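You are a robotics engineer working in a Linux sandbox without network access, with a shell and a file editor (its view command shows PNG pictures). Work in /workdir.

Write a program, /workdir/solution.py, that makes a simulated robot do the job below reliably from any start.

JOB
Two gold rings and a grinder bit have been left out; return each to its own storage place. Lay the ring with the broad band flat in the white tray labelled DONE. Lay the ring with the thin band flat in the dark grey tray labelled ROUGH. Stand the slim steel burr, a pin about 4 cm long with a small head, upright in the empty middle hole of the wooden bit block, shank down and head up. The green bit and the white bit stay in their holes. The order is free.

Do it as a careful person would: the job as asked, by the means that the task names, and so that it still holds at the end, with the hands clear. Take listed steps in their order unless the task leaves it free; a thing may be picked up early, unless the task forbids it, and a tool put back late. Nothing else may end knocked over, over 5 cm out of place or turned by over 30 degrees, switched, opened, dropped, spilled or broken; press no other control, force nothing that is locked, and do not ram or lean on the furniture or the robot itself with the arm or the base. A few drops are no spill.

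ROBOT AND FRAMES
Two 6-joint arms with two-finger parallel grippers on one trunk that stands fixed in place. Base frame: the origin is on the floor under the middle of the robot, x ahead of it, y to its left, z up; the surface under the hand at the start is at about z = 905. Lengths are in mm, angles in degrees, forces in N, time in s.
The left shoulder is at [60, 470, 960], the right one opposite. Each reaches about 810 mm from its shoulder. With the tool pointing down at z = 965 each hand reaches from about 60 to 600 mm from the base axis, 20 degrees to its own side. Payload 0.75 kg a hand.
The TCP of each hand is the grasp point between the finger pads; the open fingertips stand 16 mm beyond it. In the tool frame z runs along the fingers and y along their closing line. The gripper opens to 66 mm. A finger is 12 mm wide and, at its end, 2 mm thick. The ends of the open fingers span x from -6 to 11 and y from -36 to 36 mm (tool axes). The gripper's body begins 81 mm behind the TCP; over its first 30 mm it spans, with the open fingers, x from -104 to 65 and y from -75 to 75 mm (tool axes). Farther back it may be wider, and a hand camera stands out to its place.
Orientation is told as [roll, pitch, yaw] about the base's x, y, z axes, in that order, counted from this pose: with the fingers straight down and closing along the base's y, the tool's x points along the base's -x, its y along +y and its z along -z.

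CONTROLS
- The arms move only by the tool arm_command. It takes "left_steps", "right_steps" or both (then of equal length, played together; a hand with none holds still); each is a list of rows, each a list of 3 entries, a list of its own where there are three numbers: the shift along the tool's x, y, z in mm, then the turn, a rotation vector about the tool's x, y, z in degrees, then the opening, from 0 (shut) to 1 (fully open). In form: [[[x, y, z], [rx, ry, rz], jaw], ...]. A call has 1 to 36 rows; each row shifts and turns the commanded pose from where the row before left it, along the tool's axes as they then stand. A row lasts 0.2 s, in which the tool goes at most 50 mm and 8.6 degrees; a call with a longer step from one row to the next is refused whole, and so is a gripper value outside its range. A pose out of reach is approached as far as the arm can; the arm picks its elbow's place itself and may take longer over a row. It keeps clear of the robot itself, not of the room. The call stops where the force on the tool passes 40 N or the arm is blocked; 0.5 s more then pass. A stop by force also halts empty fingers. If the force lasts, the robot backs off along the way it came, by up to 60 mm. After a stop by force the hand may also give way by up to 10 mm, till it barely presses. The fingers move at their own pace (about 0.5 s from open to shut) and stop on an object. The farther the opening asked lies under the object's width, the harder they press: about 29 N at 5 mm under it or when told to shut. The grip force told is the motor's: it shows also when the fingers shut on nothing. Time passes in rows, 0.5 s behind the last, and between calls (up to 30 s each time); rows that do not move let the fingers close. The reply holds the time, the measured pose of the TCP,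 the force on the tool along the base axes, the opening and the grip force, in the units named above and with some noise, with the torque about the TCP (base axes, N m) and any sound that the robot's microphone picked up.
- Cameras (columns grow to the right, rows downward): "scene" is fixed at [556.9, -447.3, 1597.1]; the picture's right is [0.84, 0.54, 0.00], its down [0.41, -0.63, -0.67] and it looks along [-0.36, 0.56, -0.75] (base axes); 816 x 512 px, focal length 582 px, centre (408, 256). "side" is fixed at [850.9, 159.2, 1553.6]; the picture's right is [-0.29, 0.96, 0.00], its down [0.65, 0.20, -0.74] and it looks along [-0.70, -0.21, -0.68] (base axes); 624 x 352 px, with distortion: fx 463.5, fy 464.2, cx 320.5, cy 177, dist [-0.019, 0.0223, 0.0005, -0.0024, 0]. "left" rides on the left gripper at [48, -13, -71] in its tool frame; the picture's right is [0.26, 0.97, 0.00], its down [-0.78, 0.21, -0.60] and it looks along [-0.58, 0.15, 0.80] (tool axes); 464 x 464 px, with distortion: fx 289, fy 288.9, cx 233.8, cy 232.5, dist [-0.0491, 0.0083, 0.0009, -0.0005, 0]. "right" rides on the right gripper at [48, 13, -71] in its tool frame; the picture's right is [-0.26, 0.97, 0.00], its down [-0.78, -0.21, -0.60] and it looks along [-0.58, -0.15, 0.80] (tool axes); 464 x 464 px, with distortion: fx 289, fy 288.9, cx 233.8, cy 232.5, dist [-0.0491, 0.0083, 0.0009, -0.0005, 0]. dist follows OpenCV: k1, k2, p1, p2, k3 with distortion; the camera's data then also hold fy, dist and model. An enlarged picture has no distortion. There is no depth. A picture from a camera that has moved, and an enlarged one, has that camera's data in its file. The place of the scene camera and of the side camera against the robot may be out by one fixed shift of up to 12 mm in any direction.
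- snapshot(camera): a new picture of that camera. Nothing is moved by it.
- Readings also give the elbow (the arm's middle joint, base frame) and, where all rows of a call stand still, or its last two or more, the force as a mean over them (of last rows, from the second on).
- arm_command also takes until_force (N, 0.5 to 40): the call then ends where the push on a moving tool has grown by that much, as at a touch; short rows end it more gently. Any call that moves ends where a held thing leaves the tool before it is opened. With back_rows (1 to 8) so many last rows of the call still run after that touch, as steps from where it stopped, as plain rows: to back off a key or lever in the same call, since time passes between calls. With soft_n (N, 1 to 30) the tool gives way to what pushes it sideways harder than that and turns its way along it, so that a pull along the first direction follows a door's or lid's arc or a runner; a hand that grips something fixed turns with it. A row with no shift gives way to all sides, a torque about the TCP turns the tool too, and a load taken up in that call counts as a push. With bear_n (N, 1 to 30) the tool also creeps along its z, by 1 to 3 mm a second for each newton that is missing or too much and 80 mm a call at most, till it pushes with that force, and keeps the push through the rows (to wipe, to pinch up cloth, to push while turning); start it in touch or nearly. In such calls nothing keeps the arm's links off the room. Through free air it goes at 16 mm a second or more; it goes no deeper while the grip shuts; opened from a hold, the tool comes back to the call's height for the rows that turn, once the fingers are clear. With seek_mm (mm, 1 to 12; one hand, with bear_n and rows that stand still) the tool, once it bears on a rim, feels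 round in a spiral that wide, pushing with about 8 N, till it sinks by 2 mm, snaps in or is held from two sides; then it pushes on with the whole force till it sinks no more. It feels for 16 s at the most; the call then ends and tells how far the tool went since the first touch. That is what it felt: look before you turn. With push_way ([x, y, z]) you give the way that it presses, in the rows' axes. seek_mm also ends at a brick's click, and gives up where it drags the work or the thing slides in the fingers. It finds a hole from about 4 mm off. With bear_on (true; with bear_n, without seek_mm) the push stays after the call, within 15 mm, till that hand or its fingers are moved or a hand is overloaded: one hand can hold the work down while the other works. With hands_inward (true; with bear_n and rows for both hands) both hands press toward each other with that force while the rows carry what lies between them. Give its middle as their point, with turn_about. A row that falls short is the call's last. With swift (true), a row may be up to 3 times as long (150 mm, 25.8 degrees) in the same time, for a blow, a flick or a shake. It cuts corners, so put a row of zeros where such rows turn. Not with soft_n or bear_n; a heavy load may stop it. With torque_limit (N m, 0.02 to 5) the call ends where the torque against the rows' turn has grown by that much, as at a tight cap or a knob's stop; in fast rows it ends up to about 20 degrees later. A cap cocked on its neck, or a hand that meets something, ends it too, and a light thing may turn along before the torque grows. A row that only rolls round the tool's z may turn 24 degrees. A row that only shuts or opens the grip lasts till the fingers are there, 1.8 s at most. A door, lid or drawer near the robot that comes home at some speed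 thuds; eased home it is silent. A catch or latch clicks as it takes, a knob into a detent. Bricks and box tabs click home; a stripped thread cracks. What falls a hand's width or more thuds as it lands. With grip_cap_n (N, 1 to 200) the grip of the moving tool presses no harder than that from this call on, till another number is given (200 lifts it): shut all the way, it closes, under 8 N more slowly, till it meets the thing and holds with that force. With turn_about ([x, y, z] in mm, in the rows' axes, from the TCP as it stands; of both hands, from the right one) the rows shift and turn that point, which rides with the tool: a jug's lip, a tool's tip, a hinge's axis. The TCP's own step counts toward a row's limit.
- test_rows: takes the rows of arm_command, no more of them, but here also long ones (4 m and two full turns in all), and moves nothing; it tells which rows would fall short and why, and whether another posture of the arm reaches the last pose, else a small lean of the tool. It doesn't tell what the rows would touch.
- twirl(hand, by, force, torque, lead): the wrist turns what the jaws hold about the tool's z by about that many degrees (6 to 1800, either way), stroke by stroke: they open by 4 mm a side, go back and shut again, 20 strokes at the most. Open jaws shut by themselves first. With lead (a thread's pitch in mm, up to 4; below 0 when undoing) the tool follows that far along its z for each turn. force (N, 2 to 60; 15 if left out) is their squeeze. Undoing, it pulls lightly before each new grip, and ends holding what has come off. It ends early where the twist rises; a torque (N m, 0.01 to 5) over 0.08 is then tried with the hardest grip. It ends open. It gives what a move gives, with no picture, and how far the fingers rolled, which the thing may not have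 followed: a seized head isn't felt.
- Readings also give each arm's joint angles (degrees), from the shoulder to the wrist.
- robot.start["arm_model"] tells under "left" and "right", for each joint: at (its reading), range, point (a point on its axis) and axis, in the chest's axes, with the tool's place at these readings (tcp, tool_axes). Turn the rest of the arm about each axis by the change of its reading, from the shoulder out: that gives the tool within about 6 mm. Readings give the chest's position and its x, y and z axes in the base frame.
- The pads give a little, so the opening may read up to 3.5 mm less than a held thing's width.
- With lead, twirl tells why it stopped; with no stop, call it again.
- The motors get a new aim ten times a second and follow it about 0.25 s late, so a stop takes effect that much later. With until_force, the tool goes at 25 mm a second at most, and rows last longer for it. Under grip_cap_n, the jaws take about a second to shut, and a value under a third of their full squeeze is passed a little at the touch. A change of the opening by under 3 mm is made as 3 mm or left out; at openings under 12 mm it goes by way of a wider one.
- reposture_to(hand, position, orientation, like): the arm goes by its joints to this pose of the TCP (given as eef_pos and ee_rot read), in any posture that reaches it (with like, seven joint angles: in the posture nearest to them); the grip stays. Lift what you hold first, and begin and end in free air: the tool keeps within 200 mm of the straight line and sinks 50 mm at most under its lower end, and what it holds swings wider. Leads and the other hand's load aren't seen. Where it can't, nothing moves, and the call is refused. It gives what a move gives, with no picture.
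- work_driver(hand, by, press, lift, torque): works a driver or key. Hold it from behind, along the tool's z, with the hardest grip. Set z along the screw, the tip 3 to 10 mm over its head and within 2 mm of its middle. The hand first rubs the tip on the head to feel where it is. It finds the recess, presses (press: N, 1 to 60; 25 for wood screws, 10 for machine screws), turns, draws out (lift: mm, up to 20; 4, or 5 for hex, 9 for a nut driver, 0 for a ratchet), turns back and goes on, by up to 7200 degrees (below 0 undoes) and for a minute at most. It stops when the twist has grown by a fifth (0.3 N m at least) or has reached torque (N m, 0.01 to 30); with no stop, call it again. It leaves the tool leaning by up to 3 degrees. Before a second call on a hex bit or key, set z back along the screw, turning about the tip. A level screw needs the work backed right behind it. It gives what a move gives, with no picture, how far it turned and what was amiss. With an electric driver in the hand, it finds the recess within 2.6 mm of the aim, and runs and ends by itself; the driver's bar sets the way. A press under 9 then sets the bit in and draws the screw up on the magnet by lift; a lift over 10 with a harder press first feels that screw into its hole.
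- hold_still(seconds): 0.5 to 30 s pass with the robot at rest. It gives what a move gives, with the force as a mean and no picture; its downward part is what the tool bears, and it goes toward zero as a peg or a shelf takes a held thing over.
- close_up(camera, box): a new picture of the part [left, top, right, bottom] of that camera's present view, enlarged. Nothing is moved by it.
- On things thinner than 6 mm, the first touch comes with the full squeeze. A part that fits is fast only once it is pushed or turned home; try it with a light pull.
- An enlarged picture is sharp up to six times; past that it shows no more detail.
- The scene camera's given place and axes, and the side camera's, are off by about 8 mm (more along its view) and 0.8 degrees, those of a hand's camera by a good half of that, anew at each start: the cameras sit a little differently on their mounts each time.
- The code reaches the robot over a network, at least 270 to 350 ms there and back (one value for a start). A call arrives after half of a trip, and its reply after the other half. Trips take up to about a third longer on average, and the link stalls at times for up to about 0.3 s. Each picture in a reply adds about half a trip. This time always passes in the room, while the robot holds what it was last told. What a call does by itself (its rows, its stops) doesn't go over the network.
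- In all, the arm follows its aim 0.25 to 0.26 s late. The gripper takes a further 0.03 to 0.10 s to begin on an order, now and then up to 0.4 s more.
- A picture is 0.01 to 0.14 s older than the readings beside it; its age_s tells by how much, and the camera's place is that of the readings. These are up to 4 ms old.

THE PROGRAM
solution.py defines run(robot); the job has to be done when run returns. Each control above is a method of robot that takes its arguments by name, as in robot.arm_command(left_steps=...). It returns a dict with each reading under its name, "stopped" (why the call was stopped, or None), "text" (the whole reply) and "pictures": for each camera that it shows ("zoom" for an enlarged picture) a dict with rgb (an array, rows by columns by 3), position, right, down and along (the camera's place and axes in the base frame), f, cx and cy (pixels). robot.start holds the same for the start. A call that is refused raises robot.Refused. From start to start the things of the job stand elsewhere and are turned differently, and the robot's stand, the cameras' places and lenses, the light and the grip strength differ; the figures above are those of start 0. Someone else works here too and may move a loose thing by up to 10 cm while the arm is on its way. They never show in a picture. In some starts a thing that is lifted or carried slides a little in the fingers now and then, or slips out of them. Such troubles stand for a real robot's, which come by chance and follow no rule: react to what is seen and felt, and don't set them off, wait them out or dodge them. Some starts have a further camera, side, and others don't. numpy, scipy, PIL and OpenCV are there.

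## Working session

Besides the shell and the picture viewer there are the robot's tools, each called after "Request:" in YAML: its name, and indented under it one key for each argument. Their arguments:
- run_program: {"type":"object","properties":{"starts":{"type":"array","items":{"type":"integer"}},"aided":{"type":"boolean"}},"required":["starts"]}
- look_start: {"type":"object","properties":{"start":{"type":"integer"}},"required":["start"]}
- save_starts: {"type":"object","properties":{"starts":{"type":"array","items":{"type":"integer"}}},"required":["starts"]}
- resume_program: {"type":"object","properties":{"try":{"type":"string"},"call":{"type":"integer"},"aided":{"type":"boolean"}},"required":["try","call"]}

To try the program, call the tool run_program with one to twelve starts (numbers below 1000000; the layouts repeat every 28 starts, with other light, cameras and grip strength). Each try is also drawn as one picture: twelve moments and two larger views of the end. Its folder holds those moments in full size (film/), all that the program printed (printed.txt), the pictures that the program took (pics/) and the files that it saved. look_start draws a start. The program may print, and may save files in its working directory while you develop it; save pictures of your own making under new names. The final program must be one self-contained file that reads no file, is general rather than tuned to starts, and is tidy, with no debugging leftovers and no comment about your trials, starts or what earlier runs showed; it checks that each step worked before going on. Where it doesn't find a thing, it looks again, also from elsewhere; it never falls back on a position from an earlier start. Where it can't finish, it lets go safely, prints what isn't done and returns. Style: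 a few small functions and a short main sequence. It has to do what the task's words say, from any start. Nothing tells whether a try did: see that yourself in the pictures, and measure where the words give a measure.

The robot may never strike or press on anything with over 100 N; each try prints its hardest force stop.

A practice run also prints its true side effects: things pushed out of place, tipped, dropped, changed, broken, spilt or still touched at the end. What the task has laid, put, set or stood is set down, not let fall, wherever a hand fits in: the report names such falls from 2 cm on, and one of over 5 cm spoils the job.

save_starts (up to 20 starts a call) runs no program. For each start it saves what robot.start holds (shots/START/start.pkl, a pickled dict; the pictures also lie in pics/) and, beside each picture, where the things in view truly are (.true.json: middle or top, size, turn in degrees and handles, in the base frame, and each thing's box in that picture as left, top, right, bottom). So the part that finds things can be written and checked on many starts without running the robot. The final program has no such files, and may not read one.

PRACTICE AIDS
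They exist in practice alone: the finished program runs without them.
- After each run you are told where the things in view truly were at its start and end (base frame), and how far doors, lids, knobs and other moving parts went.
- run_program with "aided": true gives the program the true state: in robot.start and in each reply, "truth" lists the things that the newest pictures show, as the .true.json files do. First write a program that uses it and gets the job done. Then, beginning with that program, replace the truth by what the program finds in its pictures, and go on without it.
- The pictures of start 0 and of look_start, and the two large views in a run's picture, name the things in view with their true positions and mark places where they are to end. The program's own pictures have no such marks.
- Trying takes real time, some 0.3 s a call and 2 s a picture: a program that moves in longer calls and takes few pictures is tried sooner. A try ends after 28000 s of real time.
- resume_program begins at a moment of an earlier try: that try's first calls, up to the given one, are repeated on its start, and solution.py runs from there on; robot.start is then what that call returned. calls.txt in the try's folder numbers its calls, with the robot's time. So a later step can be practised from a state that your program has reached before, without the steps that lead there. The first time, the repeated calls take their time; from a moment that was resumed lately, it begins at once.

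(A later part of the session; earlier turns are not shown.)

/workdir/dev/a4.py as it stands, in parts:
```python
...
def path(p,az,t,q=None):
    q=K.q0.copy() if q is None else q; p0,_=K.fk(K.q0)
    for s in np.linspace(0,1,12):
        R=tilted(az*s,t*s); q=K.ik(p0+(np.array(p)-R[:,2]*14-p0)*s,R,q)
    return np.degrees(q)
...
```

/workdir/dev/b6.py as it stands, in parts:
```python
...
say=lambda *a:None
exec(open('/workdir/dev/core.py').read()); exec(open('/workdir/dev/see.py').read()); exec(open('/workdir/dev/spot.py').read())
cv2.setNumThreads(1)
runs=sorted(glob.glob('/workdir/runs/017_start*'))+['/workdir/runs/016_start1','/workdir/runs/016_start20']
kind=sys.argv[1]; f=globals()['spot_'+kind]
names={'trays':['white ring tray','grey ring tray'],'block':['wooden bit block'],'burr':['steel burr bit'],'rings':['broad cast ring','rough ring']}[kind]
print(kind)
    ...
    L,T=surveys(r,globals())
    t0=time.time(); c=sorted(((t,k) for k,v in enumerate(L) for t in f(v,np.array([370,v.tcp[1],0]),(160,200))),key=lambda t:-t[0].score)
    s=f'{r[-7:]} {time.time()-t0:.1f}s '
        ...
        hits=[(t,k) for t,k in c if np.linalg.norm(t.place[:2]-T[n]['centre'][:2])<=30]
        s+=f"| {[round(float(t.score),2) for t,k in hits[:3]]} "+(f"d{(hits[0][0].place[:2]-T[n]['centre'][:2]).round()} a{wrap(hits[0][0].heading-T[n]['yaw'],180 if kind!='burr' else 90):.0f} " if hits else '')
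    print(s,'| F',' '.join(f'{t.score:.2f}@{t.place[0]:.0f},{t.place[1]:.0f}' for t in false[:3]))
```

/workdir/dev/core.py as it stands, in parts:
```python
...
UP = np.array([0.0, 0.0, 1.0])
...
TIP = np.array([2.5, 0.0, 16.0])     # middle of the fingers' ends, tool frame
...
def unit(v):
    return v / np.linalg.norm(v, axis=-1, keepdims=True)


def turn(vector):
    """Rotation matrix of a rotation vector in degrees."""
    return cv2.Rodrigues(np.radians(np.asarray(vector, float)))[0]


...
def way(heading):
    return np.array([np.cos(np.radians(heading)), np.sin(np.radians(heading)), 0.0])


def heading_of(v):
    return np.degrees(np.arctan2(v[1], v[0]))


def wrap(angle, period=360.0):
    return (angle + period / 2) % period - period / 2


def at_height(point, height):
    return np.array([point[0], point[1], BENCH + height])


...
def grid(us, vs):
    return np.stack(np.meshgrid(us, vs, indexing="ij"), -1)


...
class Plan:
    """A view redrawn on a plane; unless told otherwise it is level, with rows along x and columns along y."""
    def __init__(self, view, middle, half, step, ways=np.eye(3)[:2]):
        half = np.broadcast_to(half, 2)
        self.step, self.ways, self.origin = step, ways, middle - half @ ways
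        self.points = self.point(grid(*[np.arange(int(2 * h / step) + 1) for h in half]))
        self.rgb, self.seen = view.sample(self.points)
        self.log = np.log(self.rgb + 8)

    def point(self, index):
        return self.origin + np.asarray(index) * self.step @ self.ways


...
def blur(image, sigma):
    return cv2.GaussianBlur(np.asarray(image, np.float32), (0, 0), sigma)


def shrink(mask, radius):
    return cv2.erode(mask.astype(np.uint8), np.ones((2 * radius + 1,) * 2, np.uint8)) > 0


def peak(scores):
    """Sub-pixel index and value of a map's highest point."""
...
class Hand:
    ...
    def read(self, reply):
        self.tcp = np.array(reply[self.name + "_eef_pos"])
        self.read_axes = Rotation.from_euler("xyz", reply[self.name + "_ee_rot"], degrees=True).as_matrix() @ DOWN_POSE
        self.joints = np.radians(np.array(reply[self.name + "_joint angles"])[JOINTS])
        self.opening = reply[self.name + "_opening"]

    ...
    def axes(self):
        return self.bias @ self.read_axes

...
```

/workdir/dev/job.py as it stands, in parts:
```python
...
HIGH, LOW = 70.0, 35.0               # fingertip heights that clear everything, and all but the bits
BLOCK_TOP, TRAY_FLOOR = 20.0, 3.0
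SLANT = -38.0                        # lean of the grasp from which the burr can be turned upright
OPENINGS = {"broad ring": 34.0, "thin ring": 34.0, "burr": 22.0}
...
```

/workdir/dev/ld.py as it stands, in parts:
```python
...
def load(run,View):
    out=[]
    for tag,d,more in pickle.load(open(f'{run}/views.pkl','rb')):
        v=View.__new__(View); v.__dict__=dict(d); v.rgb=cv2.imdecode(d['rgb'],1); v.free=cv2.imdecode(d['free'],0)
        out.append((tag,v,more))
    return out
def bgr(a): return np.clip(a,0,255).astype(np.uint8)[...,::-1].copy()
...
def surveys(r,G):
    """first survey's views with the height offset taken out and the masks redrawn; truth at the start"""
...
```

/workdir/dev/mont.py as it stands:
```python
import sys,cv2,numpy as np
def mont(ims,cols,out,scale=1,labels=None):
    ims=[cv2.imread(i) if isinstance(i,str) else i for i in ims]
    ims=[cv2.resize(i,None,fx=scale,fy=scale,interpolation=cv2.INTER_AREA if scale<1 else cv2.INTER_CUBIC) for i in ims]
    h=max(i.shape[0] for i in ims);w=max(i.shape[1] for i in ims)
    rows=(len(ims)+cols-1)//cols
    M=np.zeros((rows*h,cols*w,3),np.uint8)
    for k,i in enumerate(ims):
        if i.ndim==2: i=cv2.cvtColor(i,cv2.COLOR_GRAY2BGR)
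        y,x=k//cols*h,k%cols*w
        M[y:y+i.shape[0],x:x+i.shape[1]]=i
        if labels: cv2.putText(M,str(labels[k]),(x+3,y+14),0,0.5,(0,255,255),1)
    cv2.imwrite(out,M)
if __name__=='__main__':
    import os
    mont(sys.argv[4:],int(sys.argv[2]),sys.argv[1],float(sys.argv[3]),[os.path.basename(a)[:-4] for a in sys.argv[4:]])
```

View /workdir/out/m1.png

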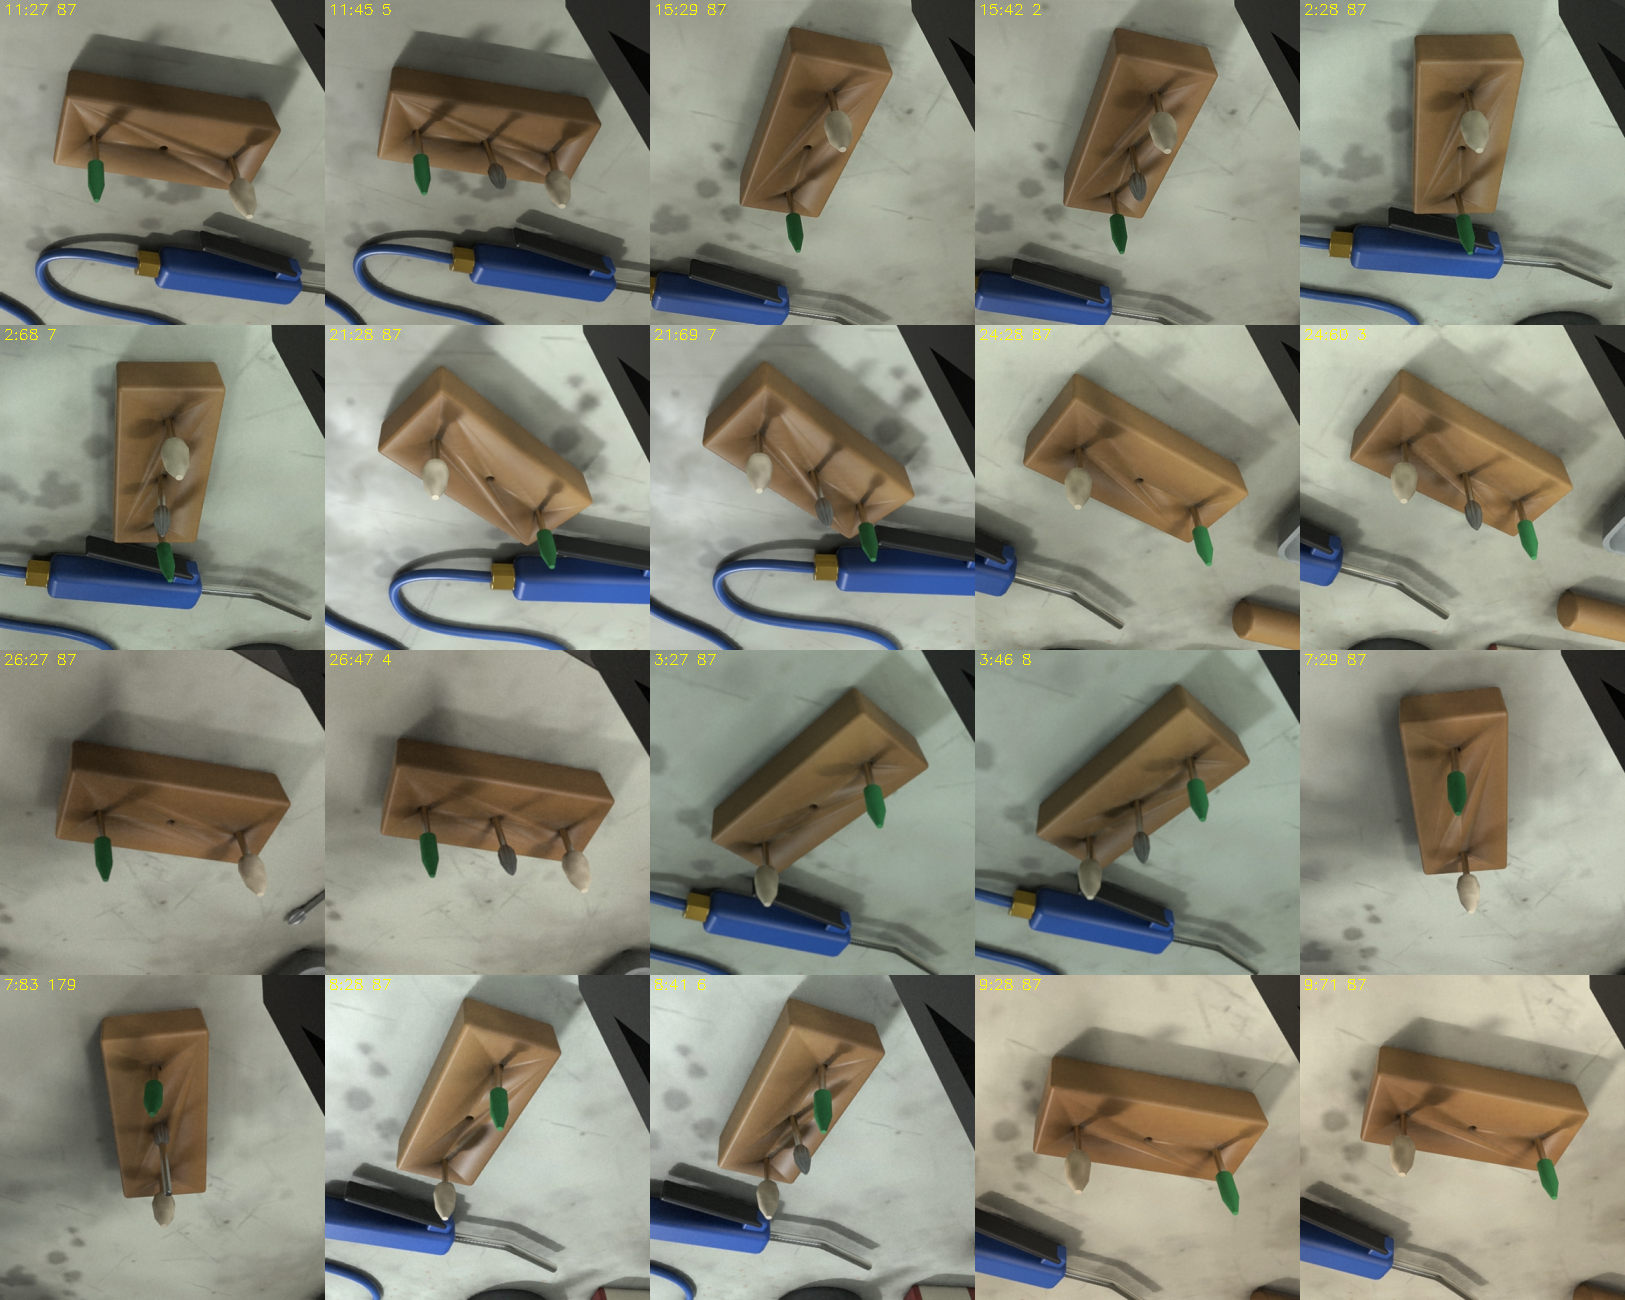

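```bash
cd /workdir && cat > dev/see.py <<'E'


# ---------------------------------------------------------------- seeing

Thing = namedtuple("Thing", "score place heading trait", defaults=[0.0, 0.0])    # trait: a ring's band, a tray's shade


def stroke(points, weight=1.0):
    """Line segments through some points and their mirror images: rows of start, end and weight."""
    z = np.array(points, float) @ [1, 1j]
    return np.array([[a, b, weight] for line in (z, z.conj()) for a, b in zip(line, line[1:])])


def box(x, y, cut):
    return stroke([(x, 0), (x, y - cut), (x - cut, y), (cut - x, y), (-x, y - cut), (-x, 0)])


TRAY_RIM, BLOCK_EDGE = box(69, 49, 6), box(45, 20, 1)
HOLE_RIM = stroke([1.75 * way(angle)[:2] for angle in np.linspace(0, 100, 9)])
HEAD = np.array([(6.8, 1.5), (8.8, 2.6), (11.5, 3.0), (15, 2.3), (19, 0.4)])
FLUTES = np.vstack([stroke(HEAD, 1.3)] + [stroke(HEAD * [1, k], 0.3) for k in (0.25, 0.5, 0.75)])
BURR = np.vstack([FLUTES, stroke([(-19, 1.5), (6.8, 1.5)]), stroke([(-19, 0), (-19, 1.3)], 4)]
                 + [stroke([(21 * end, y), (30 * end, y)], -0.5) for end in (-1, 1) for y in (0.7, 1.5)])
SHANK_END = np.vstack([stroke([(-4, 1.5), (-0.3, 1.5)]), stroke([(-0.1, 1.3), (0.35, 0.5), (0.35, 0)], 2),
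                       stroke([(1.2, 1.5), (4, 1.5)], -1)])


def edges(plan, sigma, faint):
    """Edge strength (0 to 1) with the doubled direction as its phase."""
    smooth = blur(plan.log, sigma / plan.step)
    square = ((np.gradient(smooth, axis=0) + 1j * np.gradient(smooth, axis=1)) ** 2).mean(-1) / plan.step ** 2
    return square / (np.abs(square) + faint ** 2) * shrink(plan.seen, int(2 * sigma / plan.step) + 1)


def correlate(image, kernel):
    return cv2.filter2D(np.float32(image), -1, np.float32(kernel), borderType=cv2.BORDER_CONSTANT)


def follow(field, outline, heading, step):
    """For each point of a plan, how well the edges follow an outline laid there."""
    ends, weights = outline[:, :2] * np.exp(1j * np.radians(heading)) / step, outline[:, 2].real
    radius = int(np.abs(ends).max()) + 2
    kernel = np.zeros((2 * radius + 1,) * 2, complex)
    for (a, b), weight in zip(ends, weights):
        points = np.linspace(a, b, int(2 * abs(b - a)) + 2)
        index = (np.round([points.real, points.imag]) + radius).astype(int)
        np.add.at(kernel, tuple(index), -weight * (b - a) ** 2 / abs(b - a) / len(points))
    kernel /= np.abs(ends[:, 1] - ends[:, 0]) @ np.maximum(weights, 0)
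    return correlate(field.real, kernel.real) + correlate(field.imag, kernel.imag)


def spots(reach, step):
    return grid(*[np.arange(-(reach // step), reach // step + 1) * step] * 2)


def slab(half, heading, reach, step):
    return blur(np.all(np.abs(spots(reach, step) @ turn(heading * UP)[:2, :2]) < half, -1), 1)


def likeness(image, shape, window, faint):
    """For each point of an image, its correlation with a shape laid there; contrast under `faint` counts less."""
    window = window / window.sum()
    shape = shape - (shape * window).sum()
    spread = np.abs(correlate(image ** 2, window) - correlate(image, window) ** 2)
    return correlate(image, shape * window) / np.sqrt((shape ** 2 * window).sum() * (spread + faint ** 2))


def excess(plan, channel, other):
    """By how much one colour outweighs another more than it does on the bench."""
    ratio = plan.log[..., channel] - plan.log[..., other]
    return (ratio - np.median(ratio[plan.seen | ~plan.seen.any()])) * plan.seen


def summits(plan, scores, within, headings=(0,), count=1):
    """The best few places near a plan's middle, out of one score map for each heading."""
    things, near = [], np.all(np.abs(plan.points - plan.middle)[..., :2] < within, -1)
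    for _ in range(count):
        index, score = peak(np.where(near, scores, -1))
        things.append(Thing(score, plan.point(index[1:]), np.interp(index[0], range(len(headings)), headings)))
        near &= np.linalg.norm(plan.points - things[-1].place, axis=-1) > 40
    return things


def trays_in(view, around, within):
    plan, headings = Plan(view, at_height(around, 15), within + 110, 2.0), range(-3, 184, 3)
    field, calm = edges(plan, 1.6, 0.015), 1 - blur(np.abs(edges(plan, 2.0, 0.05)), 20)
    trays = summits(plan, [follow(field, TRAY_RIM, h, plan.step) * calm for h in headings], within, headings, 2)

    def shade(tray):
        out = np.max(np.abs((plan.points - tray.place) @ turn(tray.heading * UP))[..., :2] - [70, 50], -1)
        inside, beside = (np.median(plan.log[plan.seen & zone]) for zone in (out < -15, (out > 15) & (out < 50)))
        return inside - beside

    return [tray._replace(trait=shade(tray)) for tray in trays if tray.score > 0.3]


def blocks_in(view, around, within):
    plan, headings = Plan(view, at_height(around, 20), within + 80, 1.5), range(-4, 185, 4)
    wood, field = np.clip(excess(plan, 0, 1) / 0.25, 0, 1), edges(plan, 1.3, 0.02)
    scores = [follow(field, BLOCK_EDGE, h, plan.step) * likeness(wood, *(slab(half, h, 90, plan.step) for half in ((46, 22), (75, 50))), 0.1)
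              for h in headings]
    return [block for block in summits(plan, scores, within, headings, 2) if block.score > 0.2]


def rings_in(view, around, within):
    plan = Plan(view, at_height(around, 2.5), within + 20, 0.8)
    radius = np.linalg.norm(spots(17, plan.step), axis=-1)
    scores = likeness(blur(excess(plan, 0, 2), 1), blur(np.abs(radius - 8.7) < 1.5, 1), radius < 17, 0.02)
    return [ring for ring in summits(plan, [scores], within, count=3) if ring.score > 0.45]


def rods_in(view, around, within):
    """Short thin things that lie apart from others, as the burr does."""
    plan, headings = Plan(view, at_height(around, 2), within + 45, 1.0), range(-10, 191, 10)
    grey = np.uint8(plan.log.mean(-1) * 45)
    mark = np.minimum(cv2.absdiff(grey, cv2.medianBlur(grey, 15)) / 45, 0.25) * shrink(plan.seen, 2)
    scores = [likeness(mark, *(slab(half, h, 45, plan.step) for half in ((19, 2), (42, 14))), 0.01) for h in headings]
    return [rod for rod in summits(plan, scores, within, headings, 3) if rod.score > 0.5]


def ring_in(view, guess, within):
    """Match the gold shape that a flat ring has from this side, for bands of various heights."""
    plan, bands = Plan(view, guess.place, within + 18, 0.25), np.arange(3.0, 7.1, 0.5)
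    slant, flat = (guess.place - view.place)[:2] / (view.place - guess.place)[2], spots(18, plan.step)
    hoops = {z: np.abs(np.linalg.norm(flat - z * slant, axis=-1) - 8.8) < 0.7 for z in np.arange(0.25, 7, 0.25)}
    gold, *shapes = (np.dstack(np.gradient(blur(image, 2))) for image in
                     [-np.expm1(-excess(plan, 0, 2)) * plan.rgb[..., 0]]
                     + [np.any([hoop for z, hoop in hoops.items() if z < band], 0) for band in bands])
    scores = [np.pad(cv2.matchTemplate(gold, shape, cv2.TM_CCORR_NORMED), len(flat) // 2) for shape in shapes]
    score, place, band, _ = summits(plan, scores, within, bands)[0]
    return Thing(score, place, 0.0, band)


def burr_in(view, guess, within):
    """Match the burr's outline; its head is at the end where the sharp edges spread wider."""
    plan = Plan(view, guess.place + 2.4 * UP, within + 24, 0.25)
    field, heading = edges(plan, 0.25, 0.2), guess.heading
    for _ in range(2):
        headings = heading + np.arange(-15, 16, 3)
        burr = summits(plan, [follow(field, BURR, h, plan.step) for h in headings], within, headings)[0]
        ends = [Plan(view, burr.place + end * way(burr.heading), (4, 6), 0.15, turn(burr.heading * UP).T[:2]) for end in (12, -12)]
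        head, shank = (np.abs(edges(end, 0.15, 0.2)).mean() + 0.01 for end in ends)
        if head > shank:
            break
        heading = wrap(burr.heading + 180)
    return Thing(burr.score, burr.place - 2.4 * UP, burr.heading, np.log(head / shank))


def hole_in(view, around, within):
    plan = Plan(view, around, within + 3, 0.1)
    return summits(plan, [follow(edges(plan, 0.15, 0.2), HOLE_RIM, heading_of(view.place - around), plan.step)], within)[0]


def best_along(view, around, along, outline, within, sigma):
    """The best place for an outline that runs along a direction in space, and its score."""
    margin = int(10 * np.abs(outline[:, :2]).max()) + 10
    plan = Plan(view, around, np.add(within, margin / 10), 0.1, np.array([along, unit(np.cross(along, around - view.place))]))
    index, score = peak(follow(edges(plan, sigma, 0.2), outline, 0, plan.step)[margin:-margin, margin:-margin])
    return Thing(score, plan.point(index + margin))
E
python3 - <<'E'
s=open('/workdir/dev/core.py').read()
s=s.replace("self.step, self.ways, self.origin = step, ways, middle - half @ ways","self.middle, self.step, self.ways, self.origin = middle, step, ways, middle - half @ ways")
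open('/workdir/dev/core.py','w').write(s)
s=open('/workdir/dev/b6.py').read()
s=s.replace("; exec(open('/workdir/dev/spot.py').read())","").replace("f=globals()['spot_'+kind]","f=globals()[kind+'_in']").replace("'block':","'blocks':").replace("'burr':","'rods':").replace("!='burr'","!='rods'").replace("(160,200)","np.array([160,200])")
open('/workdir/dev/b6.py','w').write(s)
E
cat > dev/b11.py <<'E'
import sys; sys.path.insert(0,'/workdir/dev')
from ld import *
say=lambda *a:None
exec(open('/workdir/dev/core.py').read()); exec(open('/workdir/dev/see.py').read())
cv2.setNumThreads(1)
for r in sorted(glob.glob('/workdir/runs/017_start*')):
    C=[(k,v,m) for k,(t,v,m) in enumerate(load(r,View)) if t=='close' and m['name']=='block']
    for k,v,m in (C[0],C[-1]):
        g=Thing(*m['guess']); b=blocks_in(v,g.place,30)[0]; h=hole_in(v,b.place,6)
        s=best_along(v,at_height(b.place,29),UP,FLUTES,(5,6),0.2)
        rg=ring_in(v,g,30); rd=rods_in(v,g.place,30)
        print(r[-7:],k,m['truth']['steel burr bit']['tilt'],f'block {b.score:.2f} {wrap(b.heading-g.heading,180):.0f} hole {h.score:.2f}',(h.place-b.place)[:2],f'stand {s.score:.2f}',s.place-at_height(b.place,29),f'ring {rg.score:.2f} rods',[round(float(x.score),2) for x in rd])
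E
(python3 dev/b11.py; python3 dev/b6.py rods; python3 dev/b6.py rings | cut -c1-150) > out/a.txt 2>&1 & (python3 dev/b6.py blocks; ) > out/b.txt 2>&1; wait; cat out/a.txt out/b.txt
```

```text
start11 27 87 block 0.59 -2 hole 0.96 [1.63 0.82] stand 0.03 [ 1.26 -2.97  2.2 ] ring 0.20 rods []
start11 45 5 block 0.50 -3 hole 0.33 [0.31 5.4 ] stand 0.45 [ 0.81 -1.64  5.  ] ring 0.23 rods []
start15 29 87 block 0.61 1 hole 0.25 [-3.73  3.51] stand 0.17 [-1.76  3.59  4.91] ring 0.22 rods []
start15 42 2 block 0.58 2 hole 0.69 [2.18 1.31] stand 0.46 [-0.41  0.85  1.93] ring 0.21 rods []
_start2 28 87 block 0.59 -1 hole 0.93 [ 0.84 -0.04] stand 0.19 [ 0.97 -2.54  4.68] ring 0.25 rods []
_start2 68 7 block 0.62 1 hole 0.78 [0.98 0.7 ] stand 0.32 [ 0.83 -2.28  4.05] ring 0.26 rods []
start21 28 87 block 0.57 0 hole 0.92 [ 1.22 -0.17] stand 0.24 [-0.62  3.   -5.  ] ring 0.24 rods []
start21 69 7 block 0.49 0 hole 0.68 [ 1.48 -0.15] stand 0.34 [-0.35  1.65  0.34] ring 0.22 rods [0.51]
start24 28 87 block 0.54 1 hole 0.90 [1.06 0.54] stand 0.07 [ 1.24 -1.81 -4.42] ring 0.23 rods []
start24 60 3 block 0.53 2 hole 0.79 [1.79 1.42] stand 0.49 [-1.25  1.84  2.84] ring 0.25 rods []
start26 27 87 block 0.57 1 hole 0.80 [ 1.33 -0.05] stand 0.01 [ 2.84 -2.93  2.6 ] ring 0.21 rods []
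start26 47 4 block 0.54 1 hole 0.70 [1.18 1.41] stand 0.46 [-2.22  2.36  3.95] ring 0.22 rods []
_start3 27 87 block 0.63 1 hole 0.87 [1.77 0.21] stand 0.04 [-1.13  1.85  4.01] ring 0.22 rods []
_start3 46 8 block 0.57 -0 hole 0.63 [0.7 2.3] stand 0.48 [ 0.09 -0.16  4.75] ring 0.24 rods []
_start7 29 87 block 0.70 0 hole 0.29 [5.69 1.97] stand 0.14 [ 0.47 -0.66  4.1 ] ring 0.32 rods [0.53]
_start7 83 179 block 0.65 1 hole 0.39 [-3.58 -5.61] stand 0.42 [ 0.87 -1.24  4.76] ring 0.32 rods []
_start8 28 87 block 0.66 1 hole 0.75 [5.86 1.7 ] stand 0.22 [-2.03  5.13 -0.4 ] ring 0.21 rods []
_start8 41 6 block 0.59 1 hole 0.42 [-5.85  5.29] stand 0.41 [-0.32  0.7   5.  ] ring 0.22 rods []
_start9 28 87 block 0.62 -0 hole 0.87 [ 1.62 -0.29] stand 0.00 [ 3.07 -3.58  1.24] ring 0.21 rods []
_start9 71 87 block 0.59 0 hole 0.88 [1.22 1.12] stand 0.01 [-2.71  3.35  5.  ] ring 0.22 rods []
rods
start11 13.2s | [0.83, 0.82] d[-6. -5.] a3  | F 0.78@526,-37 0.69@525,-42 0.68@528,-48
start15 11.1s | [0.86, 0.84, 0.78] d[ 1. -1.] a-0  | F 0.78@447,-253 0.72@519,47 0.72@495,-20
_start2 11.7s | [0.85, 0.84, 0.83] d[-2.  5.] a-0  | F 0.67@458,21 0.66@271,225 0.65@415,-3
start21 11.6s | [0.86, 0.84, 0.63] d[-3.  1.] a3  | F 0.68@407,243 0.66@366,217 0.66@377,187
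start24 13.6s | [0.82, 0.78, 0.77] d[-4.  1.] a1  | F 0.70@271,-260 0.68@528,-66 0.65@284,108
start26 12.9s | [0.9, 0.83] d[-4. 13.] a0  | F 0.76@388,65 0.69@521,81 0.69@313,279
_start3 13.3s | [0.84, 0.84, 0.78] d[0. 1.] a-1  | F 0.72@529,18 0.71@376,0 0.70@364,26
_start7 11.9s | [0.87, 0.84] d[0. 2.] a0  | F 0.66@280,-275 0.66@526,-35 0.65@517,252
_start8 12.6s | [0.84, 0.84, 0.68] d[ 2. -5.] a1  | F 0.73@382,-9 0.67@521,-95 0.66@396,41
_start9 12.7s | [0.87, 0.81, 0.78] d[-3.  5.] a1  | F 0.73@504,211 0.72@528,246 0.70@515,230
_start1 10.7s | [0.87, 0.86] d[-5.  7.] a0  | F 0.75@512,44 0.75@329,-275 0.73@359,-190
start20 12.9s | [0.85, 0.78, 0.63] d[ 4. -4.] a0  | F 0.76@267,-409 0.70@478,-187 0.68@517,32
rings
start11 1.2s | [0.84, 0.72] d[-4. -3.] a15 | [0.9, 0.62] d[-5. -7.] a54  | F 
start15 1.2s | [0.86, 0.84] d[-11.   2.] a-37 | [0.88, 0.7] d[-6.  9.] a-46  | F 
_start2 1.0s | [0.83] d[6. 6.] a30 | [0.85] d[9. 5.] a-38  | F 
start21 1.1s | [0.89, 0.82] d[-5.  7.] a-63 | [0.88, 0.68] d[-5. -1.] a-14  | F 
start24 0.9s | [0.86, 0.62] d[-3. 10.] a13 | [0.9, 0.87, 0.83] d[0. 0.] a-79  | F 
start26 0.8s | [0.88, 0.82] d[ 8. -5.] a71 | [0.84, 0.64] d[ 6. -8.] a83  | F 
_start3 0.9s | [0.85, 0.74] d[ 0. -5.] a45 | [0.9, 0.87, 0.49] d[-1.  0.] a40  | F 
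_start7 1.0s | [0.87] d[-9. -9.] a82 | [0.91, 0.89, 0.82] d[-4. -7.] a-16  | F 
_start8 1.0s | [0.86, 0.85, 0.79] d[0. 3.] a-66 | [0.8, 0.62] d[0. 3.] a-64  | F 
_start9 0.9s | [0.85] d[-3. 23.] a41 | [0.87] d[ 9. 26.] a6  | F 0.48@409,-168
_start1 0.9s | [0.78, 0.62] d[-4.  4.] a42 | [0.91] d[-5.  4.] a3  | F 0.45@514,107
start20 0.9s | [0.9, 0.81, 0.66] d[-2. -5.] a-75 | [0.91, 0.87, 0.65] d[-4. -4.] a-22  | F 
blocks
start11 21.1s | [0.44, 0.37] d[-10.   1.] a-0  | F 0.32@495,0 0.29@493,2 0.22@528,261
start15 21.3s | [0.57, 0.57, 0.39] d[-2. -2.] a-0  | F 0.36@508,-46 0.22@528,-25 0.22@500,14
_start2 21.3s | [0.6, 0.42, 0.37] d[-4.  5.] a-1  | F 0.21@456,-274
start21 20.9s | [0.53, 0.44] d[-1.  5.] a1  | F 0.24@522,-17 0.22@528,-38
start24 19.4s | [0.6, 0.5] d[-0.  2.] a0  | F 
start26 21.2s | [0.73, 0.38, 0.31] d[ 1. 10.] a-0  | F 0.38@509,15 0.32@526,-4 0.23@506,56
_start3 23.3s | [0.66, 0.5, 0.42] d[-0.  5.] a-0  | F 0.30@502,54 0.22@501,90 0.22@515,292
_start7 22.2s | [0.68, 0.67, 0.36] d[0. 2.] a0  | F 0.40@511,5 0.31@490,-3 0.21@519,231
_start8 20.5s | [0.48, 0.43, 0.36] d[  5. -10.] a-2  | F 0.34@523,-56 0.24@494,3 0.22@528,202
_start9 21.4s | [0.71, 0.52] d[-3.  6.] a-0  | F 0.30@497,60 0.27@509,102 0.26@513,77
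_start1 21.2s | [0.69, 0.69, 0.6] d[ 1. -2.] a1  | F 0.41@502,11 0.28@493,12 0.20@526,266
start20 21.7s | [0.7, 0.55] d[ 1. -3.] a0  | F 
```

```bash
cd /workdir && python3 - <<'E'
s=open('/workdir/dev/see.py').read()
a=s.index("def blocks_in"); b=s.index("def rings_in")
s=s[:a]+'''def blocks_in(view, around, within):
    """A wooden oblong under the green bit."""
    plan = Plan(view, at_height(around, 43), within + 50, 1.0)
    green = summits(plan, [blur(np.minimum(excess(plan, 1, 0), excess(plan, 1, 2)), 1.5)], within + 35)[0]
    if green.score < 0.2:
        return []
    plan, headings = Plan(view, at_height(green.place, BLOCK_TOP), 130, 1.5), range(-4, 185, 4)
    wood, field = np.clip(excess(plan, 0, 1) / 0.25, 0, 1), edges(plan, 1.3, 0.02)
    scores = [follow(field, BLOCK_EDGE, h, plan.step) * likeness(wood, *(slab(half, h, 90, plan.step) for half in ((46, 22), (75, 50))), 0.1)
              for h in headings]
    return [block._replace(trait=green.score) for block in summits(plan, scores, 42, headings) if block.score > 0.25]


'''+s[b:]
s=s.replace("TRAY_RIM, BLOCK_EDGE =","BLOCK_TOP, TRAY_FLOOR = 20.0, 3.0\nTRAY_RIM, BLOCK_EDGE =")
open('/workdir/dev/see.py','w').write(s)
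E
cat > dev/b11.py <<'E'
import sys; sys.path.insert(0,'/workdir/dev')
from ld import *
say=lambda *a:None
exec(open('/workdir/dev/core.py').read()); exec(open('/workdir/dev/see.py').read())
cv2.setNumThreads(1)
ims=[];lab=[]
for r in sorted(glob.glob('/workdir/runs/017_start*')):
    C=[(k,v,m) for k,(t,v,m) in enumerate(load(r,View)) if t=='close' and m['name']=='block']
    for k,v,m in (C[0],C[-1]):
        g=Thing(*m['guess']); b=blocks_in(v,g.place,30)[0]
        o=[best_along(v,at_height(b.place,32),UP,T,(5,6),s) for T in (FLUTES,stroke(HEAD),stroke([(5,2),(8,2.8),(11.5,3),(15,2.5),(18,1.4)])) for s in (0.2,0.35)]
        print(r[-7:],k,m['truth']['steel burr bit']['tilt'],f'block {b.score:.2f} green {b.trait:.2f}',np.array([s.score for s in o]),o[3].place-at_height(b.place,29))
        p=Plan(v,at_height(b.place,36),(24,12),0.2,np.array([-UP,unit(np.cross(UP,b.place-v.place))])); ims.append(bgr(p.rgb*1.3)); lab.append(r.split('start')[-1])
mont(ims,10,'/workdir/out/m1.png',1.2,lab)
E
(python3 dev/b11.py) > out/a.txt 2>&1 & (python3 dev/b6.py blocks; ) > out/b.txt 2>&1; wait; cat out/a.txt out/b.txt
```

```text
start11 27 87 block 0.55 green 0.39 [0.03 0.03 0.06 0.06 0.04 0.04] [ 1.38 -3.22  1.99]
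start11 45 5 block 0.49 green 0.39 [0.47 0.42 0.65 0.66 0.66 0.66] [ 0.77 -1.54  5.69]
start15 29 87 block 0.62 green 0.43 [0.18 0.18 0.23 0.22 0.13 0.11] [-1.34  2.7   6.01]
start15 42 2 block 0.59 green 0.43 [0.48 0.37 0.62 0.52 0.66 0.6 ] [ 0.47 -0.95  5.94]
_start2 28 87 block 0.60 green 0.44 [0.21 0.24 0.32 0.32 0.33 0.31] [-0.04  0.1   7.64]
_start2 68 7 block 0.61 green 0.44 [0.32 0.25 0.4  0.33 0.45 0.36] [ 0.98 -2.67  3.97]
start21 28 87 block 0.57 green 0.45 [0.23 0.2  0.28 0.25 0.25 0.21] [-1.19  5.76 -1.89]
start21 69 7 block 0.48 green 0.45 [0.34 0.25 0.48 0.36 0.49 0.4 ] [-0.42  2.01  1.13]
start24 28 87 block 0.56 green 0.40 [0.07 0.05 0.1  0.07 0.1  0.08] [-1.27  1.85 -2.  ]
start24 60 3 block 0.52 green 0.39 [0.5  0.4  0.67 0.58 0.76 0.68] [-1.54  2.28  3.26]
start26 27 87 block 0.57 green 0.43 [0.01 0.01 0.02 0.01 0.01 0.  ] [-3.44  3.57  5.33]
start26 47 4 block 0.54 green 0.43 [0.46 0.42 0.67 0.63 0.79 0.8 ] [-1.99  2.1   3.35]
_start3 27 87 block 0.64 green 0.39 [0.04 0.04 0.06 0.05 0.04 0.03] [ 0.21 -0.34  6.03]
_start3 46 8 block 0.58 green 0.39 [0.48 0.45 0.7  0.65 0.84 0.79] [ 0.61 -1.01  4.6 ]
_start7 29 87 block 0.70 green 0.42 [0.14 0.15 0.16 0.18 0.17 0.15] [ 0.82 -1.15  2.45]
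_start7 83 179 block 0.64 green 0.43 [0.43 0.4  0.37 0.35 0.43 0.41] [ 0.93 -1.32  5.66]
_start8 28 87 block 0.64 green 0.41 [0.22 0.22 0.26 0.27 0.21 0.19] [ 1.6  -4.02  7.94]
_start8 41 6 block 0.59 green 0.40 [0.48 0.44 0.7  0.68 0.67 0.67] [-0.29  0.62  5.86]
_start9 28 87 block 0.62 green 0.40 [0.   0.   0.01 0.01 0.   0.  ] [-3.91  4.55  4.91]
_start9 71 87 block 0.59 green 0.39 [0.01 0.01 0.02 0.01 0.   0.  ] [ 2.81 -3.47  1.31]
blocks
start11 2.4s | [0.44, 0.38] d[-10.   1.] a-1  | F 
start15 1.5s | [0.58] d[-3. -2.] a0  | F 
_start2 3.7s | [0.6, 0.43, 0.37] d[-4.  5.] a-1  | F 
start21 2.0s | [0.53, 0.43] d[-1.  5.] a1  | F 
start24 1.7s | [0.6, 0.49] d[-1.  2.] a0  | F 
start26 2.2s | [0.71, 0.38, 0.3] d[ 1. 10.] a-1  | F 
_start3 2.8s | [0.65, 0.51, 0.41] d[-1.  5.] a-0  | F 
_start7 1.9s | [0.68, 0.67] d[-0.  2.] a-0  | F 
_start8 2.3s | [0.48, 0.42] d[  6. -10.] a-2  | F 
_start9 2.3s | [0.71, 0.53] d[-3.  6.] a0  | F 
_start1 4.2s | [0.7, 0.69, 0.59] d[ 1. -4.] a0  | F 
start20 2.6s | [0.7, 0.56] d[ 1. -3.] a0  | F 
```

View /workdir/out/m1.png

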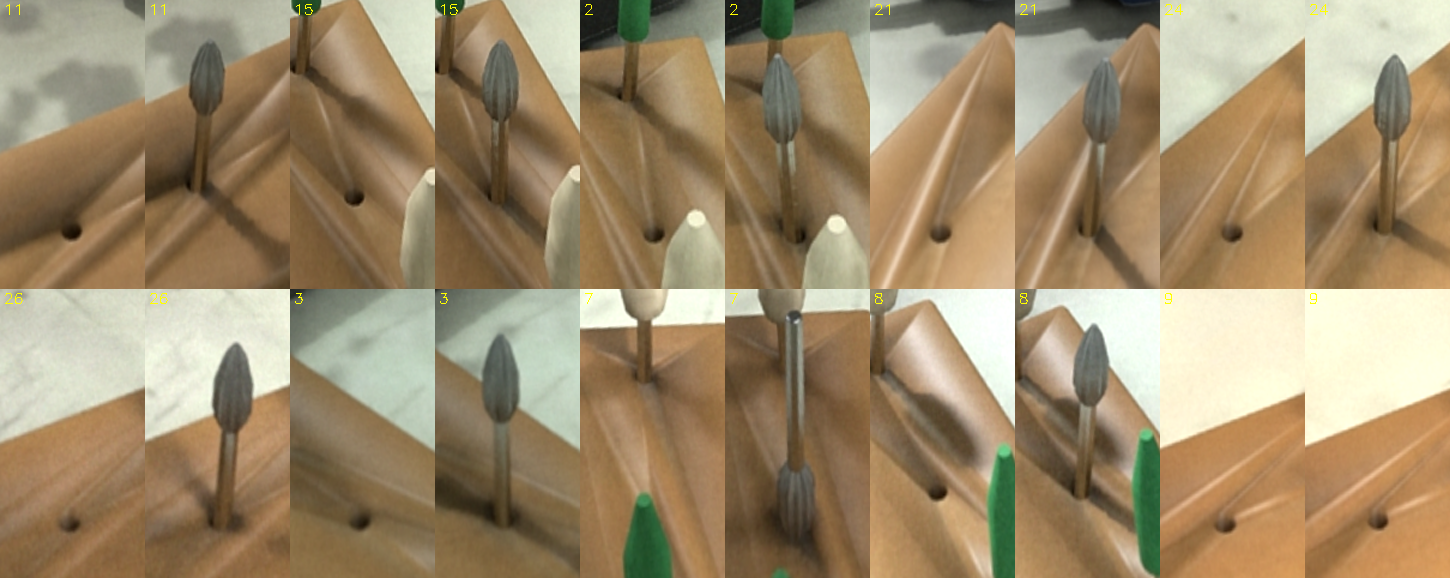

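```bash
cd /workdir && python3 - <<'E'
s=open('/workdir/dev/see.py').read()
a=s.index("def best_along")
s=s[:a]+'''def facing(view, middle, along, half):
    """A fine plan whose rows run along a direction in space."""
    return Plan(view, middle, half, 0.1, np.array([along, unit(np.cross(along, middle - view.place))]))


def shank_end_in(view, end, shank, within):
    """Where the held burr's shank ends, from the fingertips in tool axes."""
    plan = facing(view, view.tcp + view.tool @ (TIP + end), view.tool @ shank, np.add(within, 5))
    index, score = peak(follow(edges(plan, 0.12, 0.2), SHANK_END, 0, plan.step)[50:-50, 50:-50])
    return Thing(score, view.tool.T @ (plan.point(index + 50) - view.tcp) - TIP)


def head_above(view, block,sig=0.2,faint=0.1):
    """How well both flanks of the burr's head show where they are when it stands in the block."""
    plan = facing(view, at_height(block.place, 44), UP, (13, 10))
    flanks = np.split(stroke([(-7, 2.0), (-4, 2.8), (-0.5, 3.0), (3, 2.5), (6, 1.4)]), 2)
    return np.min([follow(edges(plan, sig, faint), flank, 0, plan.step) for flank in flanks], 0)[70:-70, 35:-35].max()
'''
s=s.replace("[block._replace(trait=green.score) for block in","[block for block in")
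open('/workdir/dev/see.py','w').write(s)
E
cat > dev/b11.py <<'E'
import sys; sys.path.insert(0,'/workdir/dev')
from ld import *
say=lambda *a:None
exec(open('/workdir/dev/core.py').read()); exec(open('/workdir/dev/see.py').read())
cv2.setNumThreads(1)
O=[]
for r in sorted(glob.glob('/workdir/runs/017_start*')):
    C=[(k,v,m) for k,(t,v,m) in enumerate(load(r,View)) if t=='close' and m['name']=='block']
    for k,v,m in (C[0],C[-1]):
        g=Thing(*m['guess']); b=blocks_in(v,g.place,30)[0]
        O.append(f"{m['truth']['steel burr bit']['tilt']:3d} {r[-7:]} {np.array([head_above(v,b,s,f) for s in (0.15,0.25) for f in (0.07,0.1,0.15)])}")
print('\n'.join(sorted(O)))
E
cat > dev/b12.py <<'E'
import sys; sys.path.insert(0,'/workdir/dev')
from ld import *
say=lambda *a:None
exec(open('/workdir/dev/core.py').read()); exec(open('/workdir/dev/see.py').read())
cv2.setNumThreads(1)
for r in sorted(glob.glob('/workdir/runs/017_start*')):
    s=r[-7:]
    for k,(t,v,m) in enumerate(load(r,View)):
        if t in('whole','check') and 'tray' in m['name']:
            g=Thing(*m['guess']); b=trays_in(v,g.place,60)
            s+=f" |{t[0]}{m['name'][0]} "+(f"{b[0].score:.2f} {np.linalg.norm((b[0].place-g.place)[:2]):.0f} {wrap(b[0].heading-g.heading,180):.0f} {b[0].trait:.2f}" if b else '-')
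    print(s)
E
python3 dev/b11.py > out/a.txt 2>&1 & python3 dev/b12.py > out/b.txt 2>&1; wait; cat out/a.txt out/b.txt
```

```text
  2 start15 [0.77 0.74 0.69 0.78 0.74 0.67]
  3 start24 [0.89 0.87 0.83 0.87 0.84 0.79]
  4 start26 [0.88 0.85 0.81 0.89 0.87 0.83]
  5 start11 [0.78 0.74 0.69 0.82 0.77 0.71]
  6 _start8 [0.75 0.73 0.69 0.77 0.75 0.71]
  7 _start2 [0.72 0.65 0.54 0.72 0.64 0.51]
  7 start21 [0.75 0.69 0.59 0.73 0.65 0.54]
  8 _start3 [0.9  0.89 0.85 0.9  0.87 0.83]
 87 _start2 [0.36 0.31 0.24 0.36 0.3  0.22]
 87 _start3 [0.06 0.05 0.03 0.05 0.04 0.02]
 87 _start7 [0.27 0.23 0.18 0.24 0.19 0.14]
 87 _start8 [0.35 0.27 0.17 0.3  0.23 0.16]
 87 _start9 [0.03 0.01 0.01 0.01 0.01 0.  ]
 87 _start9 [0.04 0.02 0.01 0.02 0.01 0.  ]
 87 start11 [0.13 0.1  0.06 0.12 0.09 0.05]
 87 start15 [0.23 0.18 0.14 0.24 0.19 0.13]
 87 start21 [0.33 0.24 0.17 0.32 0.22 0.15]
 87 start24 [0.16 0.12 0.09 0.13 0.1  0.08]
 87 start26 [0.05 0.03 0.02 0.02 0.01 0.01]
179 _start7 [0.52 0.45 0.35 0.52 0.44 0.33]
start11 |ww 0.65 5 0 0.09 |cw - |ww 0.54 8 -0 0.06 |wg 0.65 6 0 -0.10 |cg - |wg 0.55 9 1 -0.17
start15 |ww 0.50 6 -1 -0.01 |cw 0.31 3 0 -0.10 |ww 0.47 8 -1 -0.05 |wg 0.60 1 -1 -0.15 |cg 0.43 3 1 -0.28 |wg 0.57 2 -0 -0.19
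_start2 |ww 0.42 14 0 0.07 |cw - |ww 0.49 3 1 0.06 |wg 0.62 4 2 -0.10 |cg - |wg 0.62 0 2 -0.13
start21 |ww 0.57 6 2 0.17 |cw - |ww 0.57 5 0 0.13 |wg 0.55 3 -0 -0.13 |cg 0.33 2 0 -0.14 |wg 0.53 7 -0 -0.15
start24 |ww 0.47 16 2 -0.01 |cw - |ww 0.49 10 1 -0.02 |wg 0.56 11 -1 0.07 |cg - |wg 0.54 11 -1 0.05
start26 |ww 0.56 12 -1 0.13 |cw - |ww 0.58 8 -0 0.09 |wg 0.68 6 -1 -0.25 |cg - |wg 0.62 5 -1 -0.28
_start3 |ww 0.50 4 0 0.03 |cw 0.31 1 1 -0.01 |ww 0.46 9 1 -0.03 |wg 0.55 1 -0 -0.36 |cg 0.31 6 -2 -0.40 |wg 0.53 3 -1 -0.38
_start7 |ww 0.41 8 -1 -0.04 |cw - |ww 0.44 4 -0 -0.07 |wg 0.52 9 -1 -0.15 |cg - |wg 0.49 9 -1 -0.16
_start8 |ww 0.54 5 -1 0.10 |cw 0.30 2 -2 0.08 |ww 0.54 3 0 0.07 |wg 0.54 14 0 -0.15 |cg 0.31 5 -2 0.17 |wg 0.57 6 -0 -0.15
_start9 |ww 0.43 11 13 -0.03 |cw 0.33 4 5 0.14 |ww 0.56 3 10 -0.07 |wg 0.67 15 8 -0.08 |cg - |wg 0.62 15 8 -0.10
```

```bash
cd /workdir && sed -i 's/def head_above(view, block,sig=0.2,faint=0.1)/def head_above(view, block)/; s/edges(plan, sig, faint), flank/edges(plan, 0.25, 0.1), flank/' dev/see.py && cat > dev/b13.py <<'E'
import sys; sys.path.insert(0,'/workdir/dev')
from ld import *
say=lambda *a:None
exec(open('/workdir/dev/core.py').read()); exec(open('/workdir/dev/see.py').read())
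cv2.setNumThreads(1)
def cues(v,tray):
    plan=Plan(v,tray.place,130,2.0)
    out = np.max(np.abs((plan.points - tray.place) @ turn(tray.heading * UP))[..., :2] - [70, 50], -1)
    i,b=(np.median(plan.log[plan.seen & z],0) for z in (out < -15, (out > 15) & (out < 50)))
    whole=np.median(np.log(v.rgb[v.free>0]+8.0),0)
    d=i-b
    return np.array([d.mean(),d[2]-d[0],i.mean(),i.mean()-whole.mean()])
ims=[];lab=[]
for r in sorted(glob.glob('/workdir/runs/017_start*')):
    L,T=surveys(r,globals())
    for name in ('white ring tray','grey ring tray'):
        c=[(t,v) for v in L for t in trays_in(v,at_height(T[name]['centre'],0),25)[:1] if t.score>0.4]
        c.sort(key=lambda x:-x[0].score)
        s=f'{r[-7:]} {name[0]} '+' '.join(str(cues(v,t)) for t,v in c[:2])+' || '
        for k,(t,v,m) in enumerate(load(r,View)):
            if t=='whole' and m['name']==name.replace(' ring',''):
                b=trays_in(v,m['guess'][1],30); s+=str(cues(v,b[0])); 
                ims.append(bgr(v.rgb)); lab.append(r[-7:]); break
        print(s)
mont(ims,5,'/workdir/out/m1.png',0.6,lab)
E
python3 dev/b13.py
```

```text
start11 w [0.13 0.04 5.25 0.57] [0.11 0.02 5.18 0.12] || [0.11 0.04 5.08 0.15]
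start11 g [-0.17  0.08  4.83 -0.01] [0.04 0.1  5.03 0.62] || [-0.1   0.08  5.03  0.01]
start15 w [0.06 0.03 5.07 0.12] [0.13 0.02 5.18 0.43] || [-0.01  0.01  5.04  0.  ]
start15 g [-0.14  0.1   4.93  0.39] [-0.09  0.11  4.97  0.21] || [-0.15  0.1   4.86 -0.17]
_start2 w [0.28 0.16 5.36 1.02] [0.16 0.28 5.13 0.77] || [0.15 0.47 5.02 0.05]
_start2 g [-0.15  0.11  4.8   0.62] [-0.07  0.11  4.9  -0.04] || [-0.1   0.11  4.79 -0.14]
start21 w [0.22 0.07 5.32 0.27] [0.15 0.13 5.2  0.96] || [0.18 0.15 5.33 0.15]
start21 g [-0.18  0.1   4.93  0.68] [-0.09  0.1   4.92 -0.1 ] || [-0.12  0.11  4.99 -0.14]
start24 w [0.14 0.02 5.37 0.34] [0.07 0.03 5.08 0.04] || [-0.    0.04  5.16  0.02]
start24 g [-0.01  0.12  4.98  0.65] [0.18 0.12 5.1  0.07] || [0.1  0.13 4.98 0.04]
start26 w [0.37 0.04 5.07 0.57] [0.27 0.03 5.12 0.6 ] || [0.13 0.02 5.02 0.29]
start26 g [-0.17  0.1   4.68  0.23] [-0.01  0.11  4.88  0.36] || [-0.25  0.09  4.65 -0.16]
_start3 w [0.13 0.08 5.12 0.67] [0.27 0.07 5.14 0.34] || [0.06 0.13 5.09 0.04]
_start3 g [-0.15  0.1   4.64  0.45] [-0.4   0.12  4.41 -0.38] || [-0.35  0.11  4.59 -0.27]
_start7 w [0.1  0.08 5.19 0.51] [0.03 0.04 5.22 0.05] || [-0.03  0.04  5.17 -0.05]
_start7 g [-0.13  0.13  4.81  0.13] [0.02 0.14 4.96 0.34] || [-0.14  0.17  4.88 -0.13]
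_start8 w [0.14 0.04 5.23 0.6 ] [0.14 0.02 5.07 0.15] || [0.1  0.05 5.19 0.11]
_start8 g [-0.2   0.09  5.11  0.51] [-0.11  0.1   5.12 -0.14] || [-0.14  0.1   5.04 -0.15]
_start9 w [0.12 0.07 5.52 0.2 ] || [0.   0.   5.27 0.02]
_start9 g [-0.06  0.12  5.04 -0.09] || [-0.05  0.09  5.15 -0.05]
```

```bash
cd /workdir && cat > dev/b13.py <<'E'
import sys; sys.path.insert(0,'/workdir/dev')
from ld import *
say=lambda *a:None
exec(open('/workdir/dev/core.py').read()); exec(open('/workdir/dev/see.py').read())
cv2.setNumThreads(1)
def cues(v,tray):
    plan=Plan(v,tray.place,130,2.0)
    out = np.max(np.abs((plan.points - tray.place) @ turn(tray.heading * UP))[..., :2] - [70, 50], -1)
    zi=shrink(plan.seen,5)&(out<-20)
    i=np.median(plan.log[zi],0); b=np.median(plan.log[plan.seen&(out>10)],0)
    g=plan.log.mean(-1); mot=np.median(np.abs(blur(g,1)-blur(g,3))[zi])
    d=i-b; bl=plan.log[...,2]-plan.log[...,0]
    return np.array([d.mean(),np.median(bl[zi])-np.median(bl[plan.seen&(out>10)]),i.mean(),mot*100,i[2]-i[0]])
D={'w':[],'g':[]}
for r in sorted(glob.glob('/workdir/runs/017_start*'))+['/workdir/runs/016_start1','/workdir/runs/016_start20']:
    L,T=surveys(r,globals())
    for name in ('white ring tray','grey ring tray'):
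        c=[(t,v) for v in L for t in trays_in(v,at_height(T[name]['centre'],0),25)[:1] if t.score>0.4]
        D[name[0]]+=[np.r_[cues(v,t),0,int(r.split('start')[-1])] for t,v in c]
        for k,(t,v,m) in enumerate(load(r,View)):
            if t=='whole' and m['name']==name.replace(' ring',''):
                b=trays_in(v,m['guess'][1],30)
                if b: D[name[0]].append(np.r_[cues(v,b[0]),1,int(r.split('start')[-1])])
pickle.dump(D,open('/workdir/out/trays.pkl','wb'))
for k in D:
    A=np.array(D[k])
    for o in (0,1): print(k,o,(A[:,5]==o).sum()); print(np.percentile(A[A[:,5]==o,:5],[0,10,50,90,100],axis=0))
E
python3 dev/b13.py
```

```text
w 0 29
[[-0.01  0.    4.99  1.04 -0.16]
 [ 0.05  0.01  5.07  1.71 -0.15]
 [ 0.13  0.03  5.19  1.94 -0.07]
 [ 0.25  0.04  5.35  2.19 -0.01]
 [ 0.4   0.08  5.53  2.36  0.03]]
w 1 20
[[-0.09 -0.    4.9   1.65 -0.2 ]
 [-0.05  0.    4.99  1.91 -0.15]
 [ 0.08  0.02  5.14  2.34 -0.07]
 [ 0.13  0.05  5.29  3.4  -0.03]
 [ 0.17  0.06  5.36  4.41 -0.01]]
g 0 25
[[-0.36  0.09  4.43  0.81 -0.13]
 [-0.19  0.1   4.69  0.89 -0.07]
 [-0.11  0.11  4.93  1.06  0.02]
 [ 0.04  0.12  5.1   1.29  0.09]
 [ 0.16  0.12  5.12  1.44  0.14]]
g 1 20
[[-0.35  0.09  4.52  1.06 -0.15]
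 [-0.26  0.09  4.66  1.12 -0.08]
 [-0.14  0.11  4.88  1.59  0.03]
 [-0.03  0.11  5.05  2.28  0.06]
 [ 0.04  0.12  5.16  2.49  0.09]]
```

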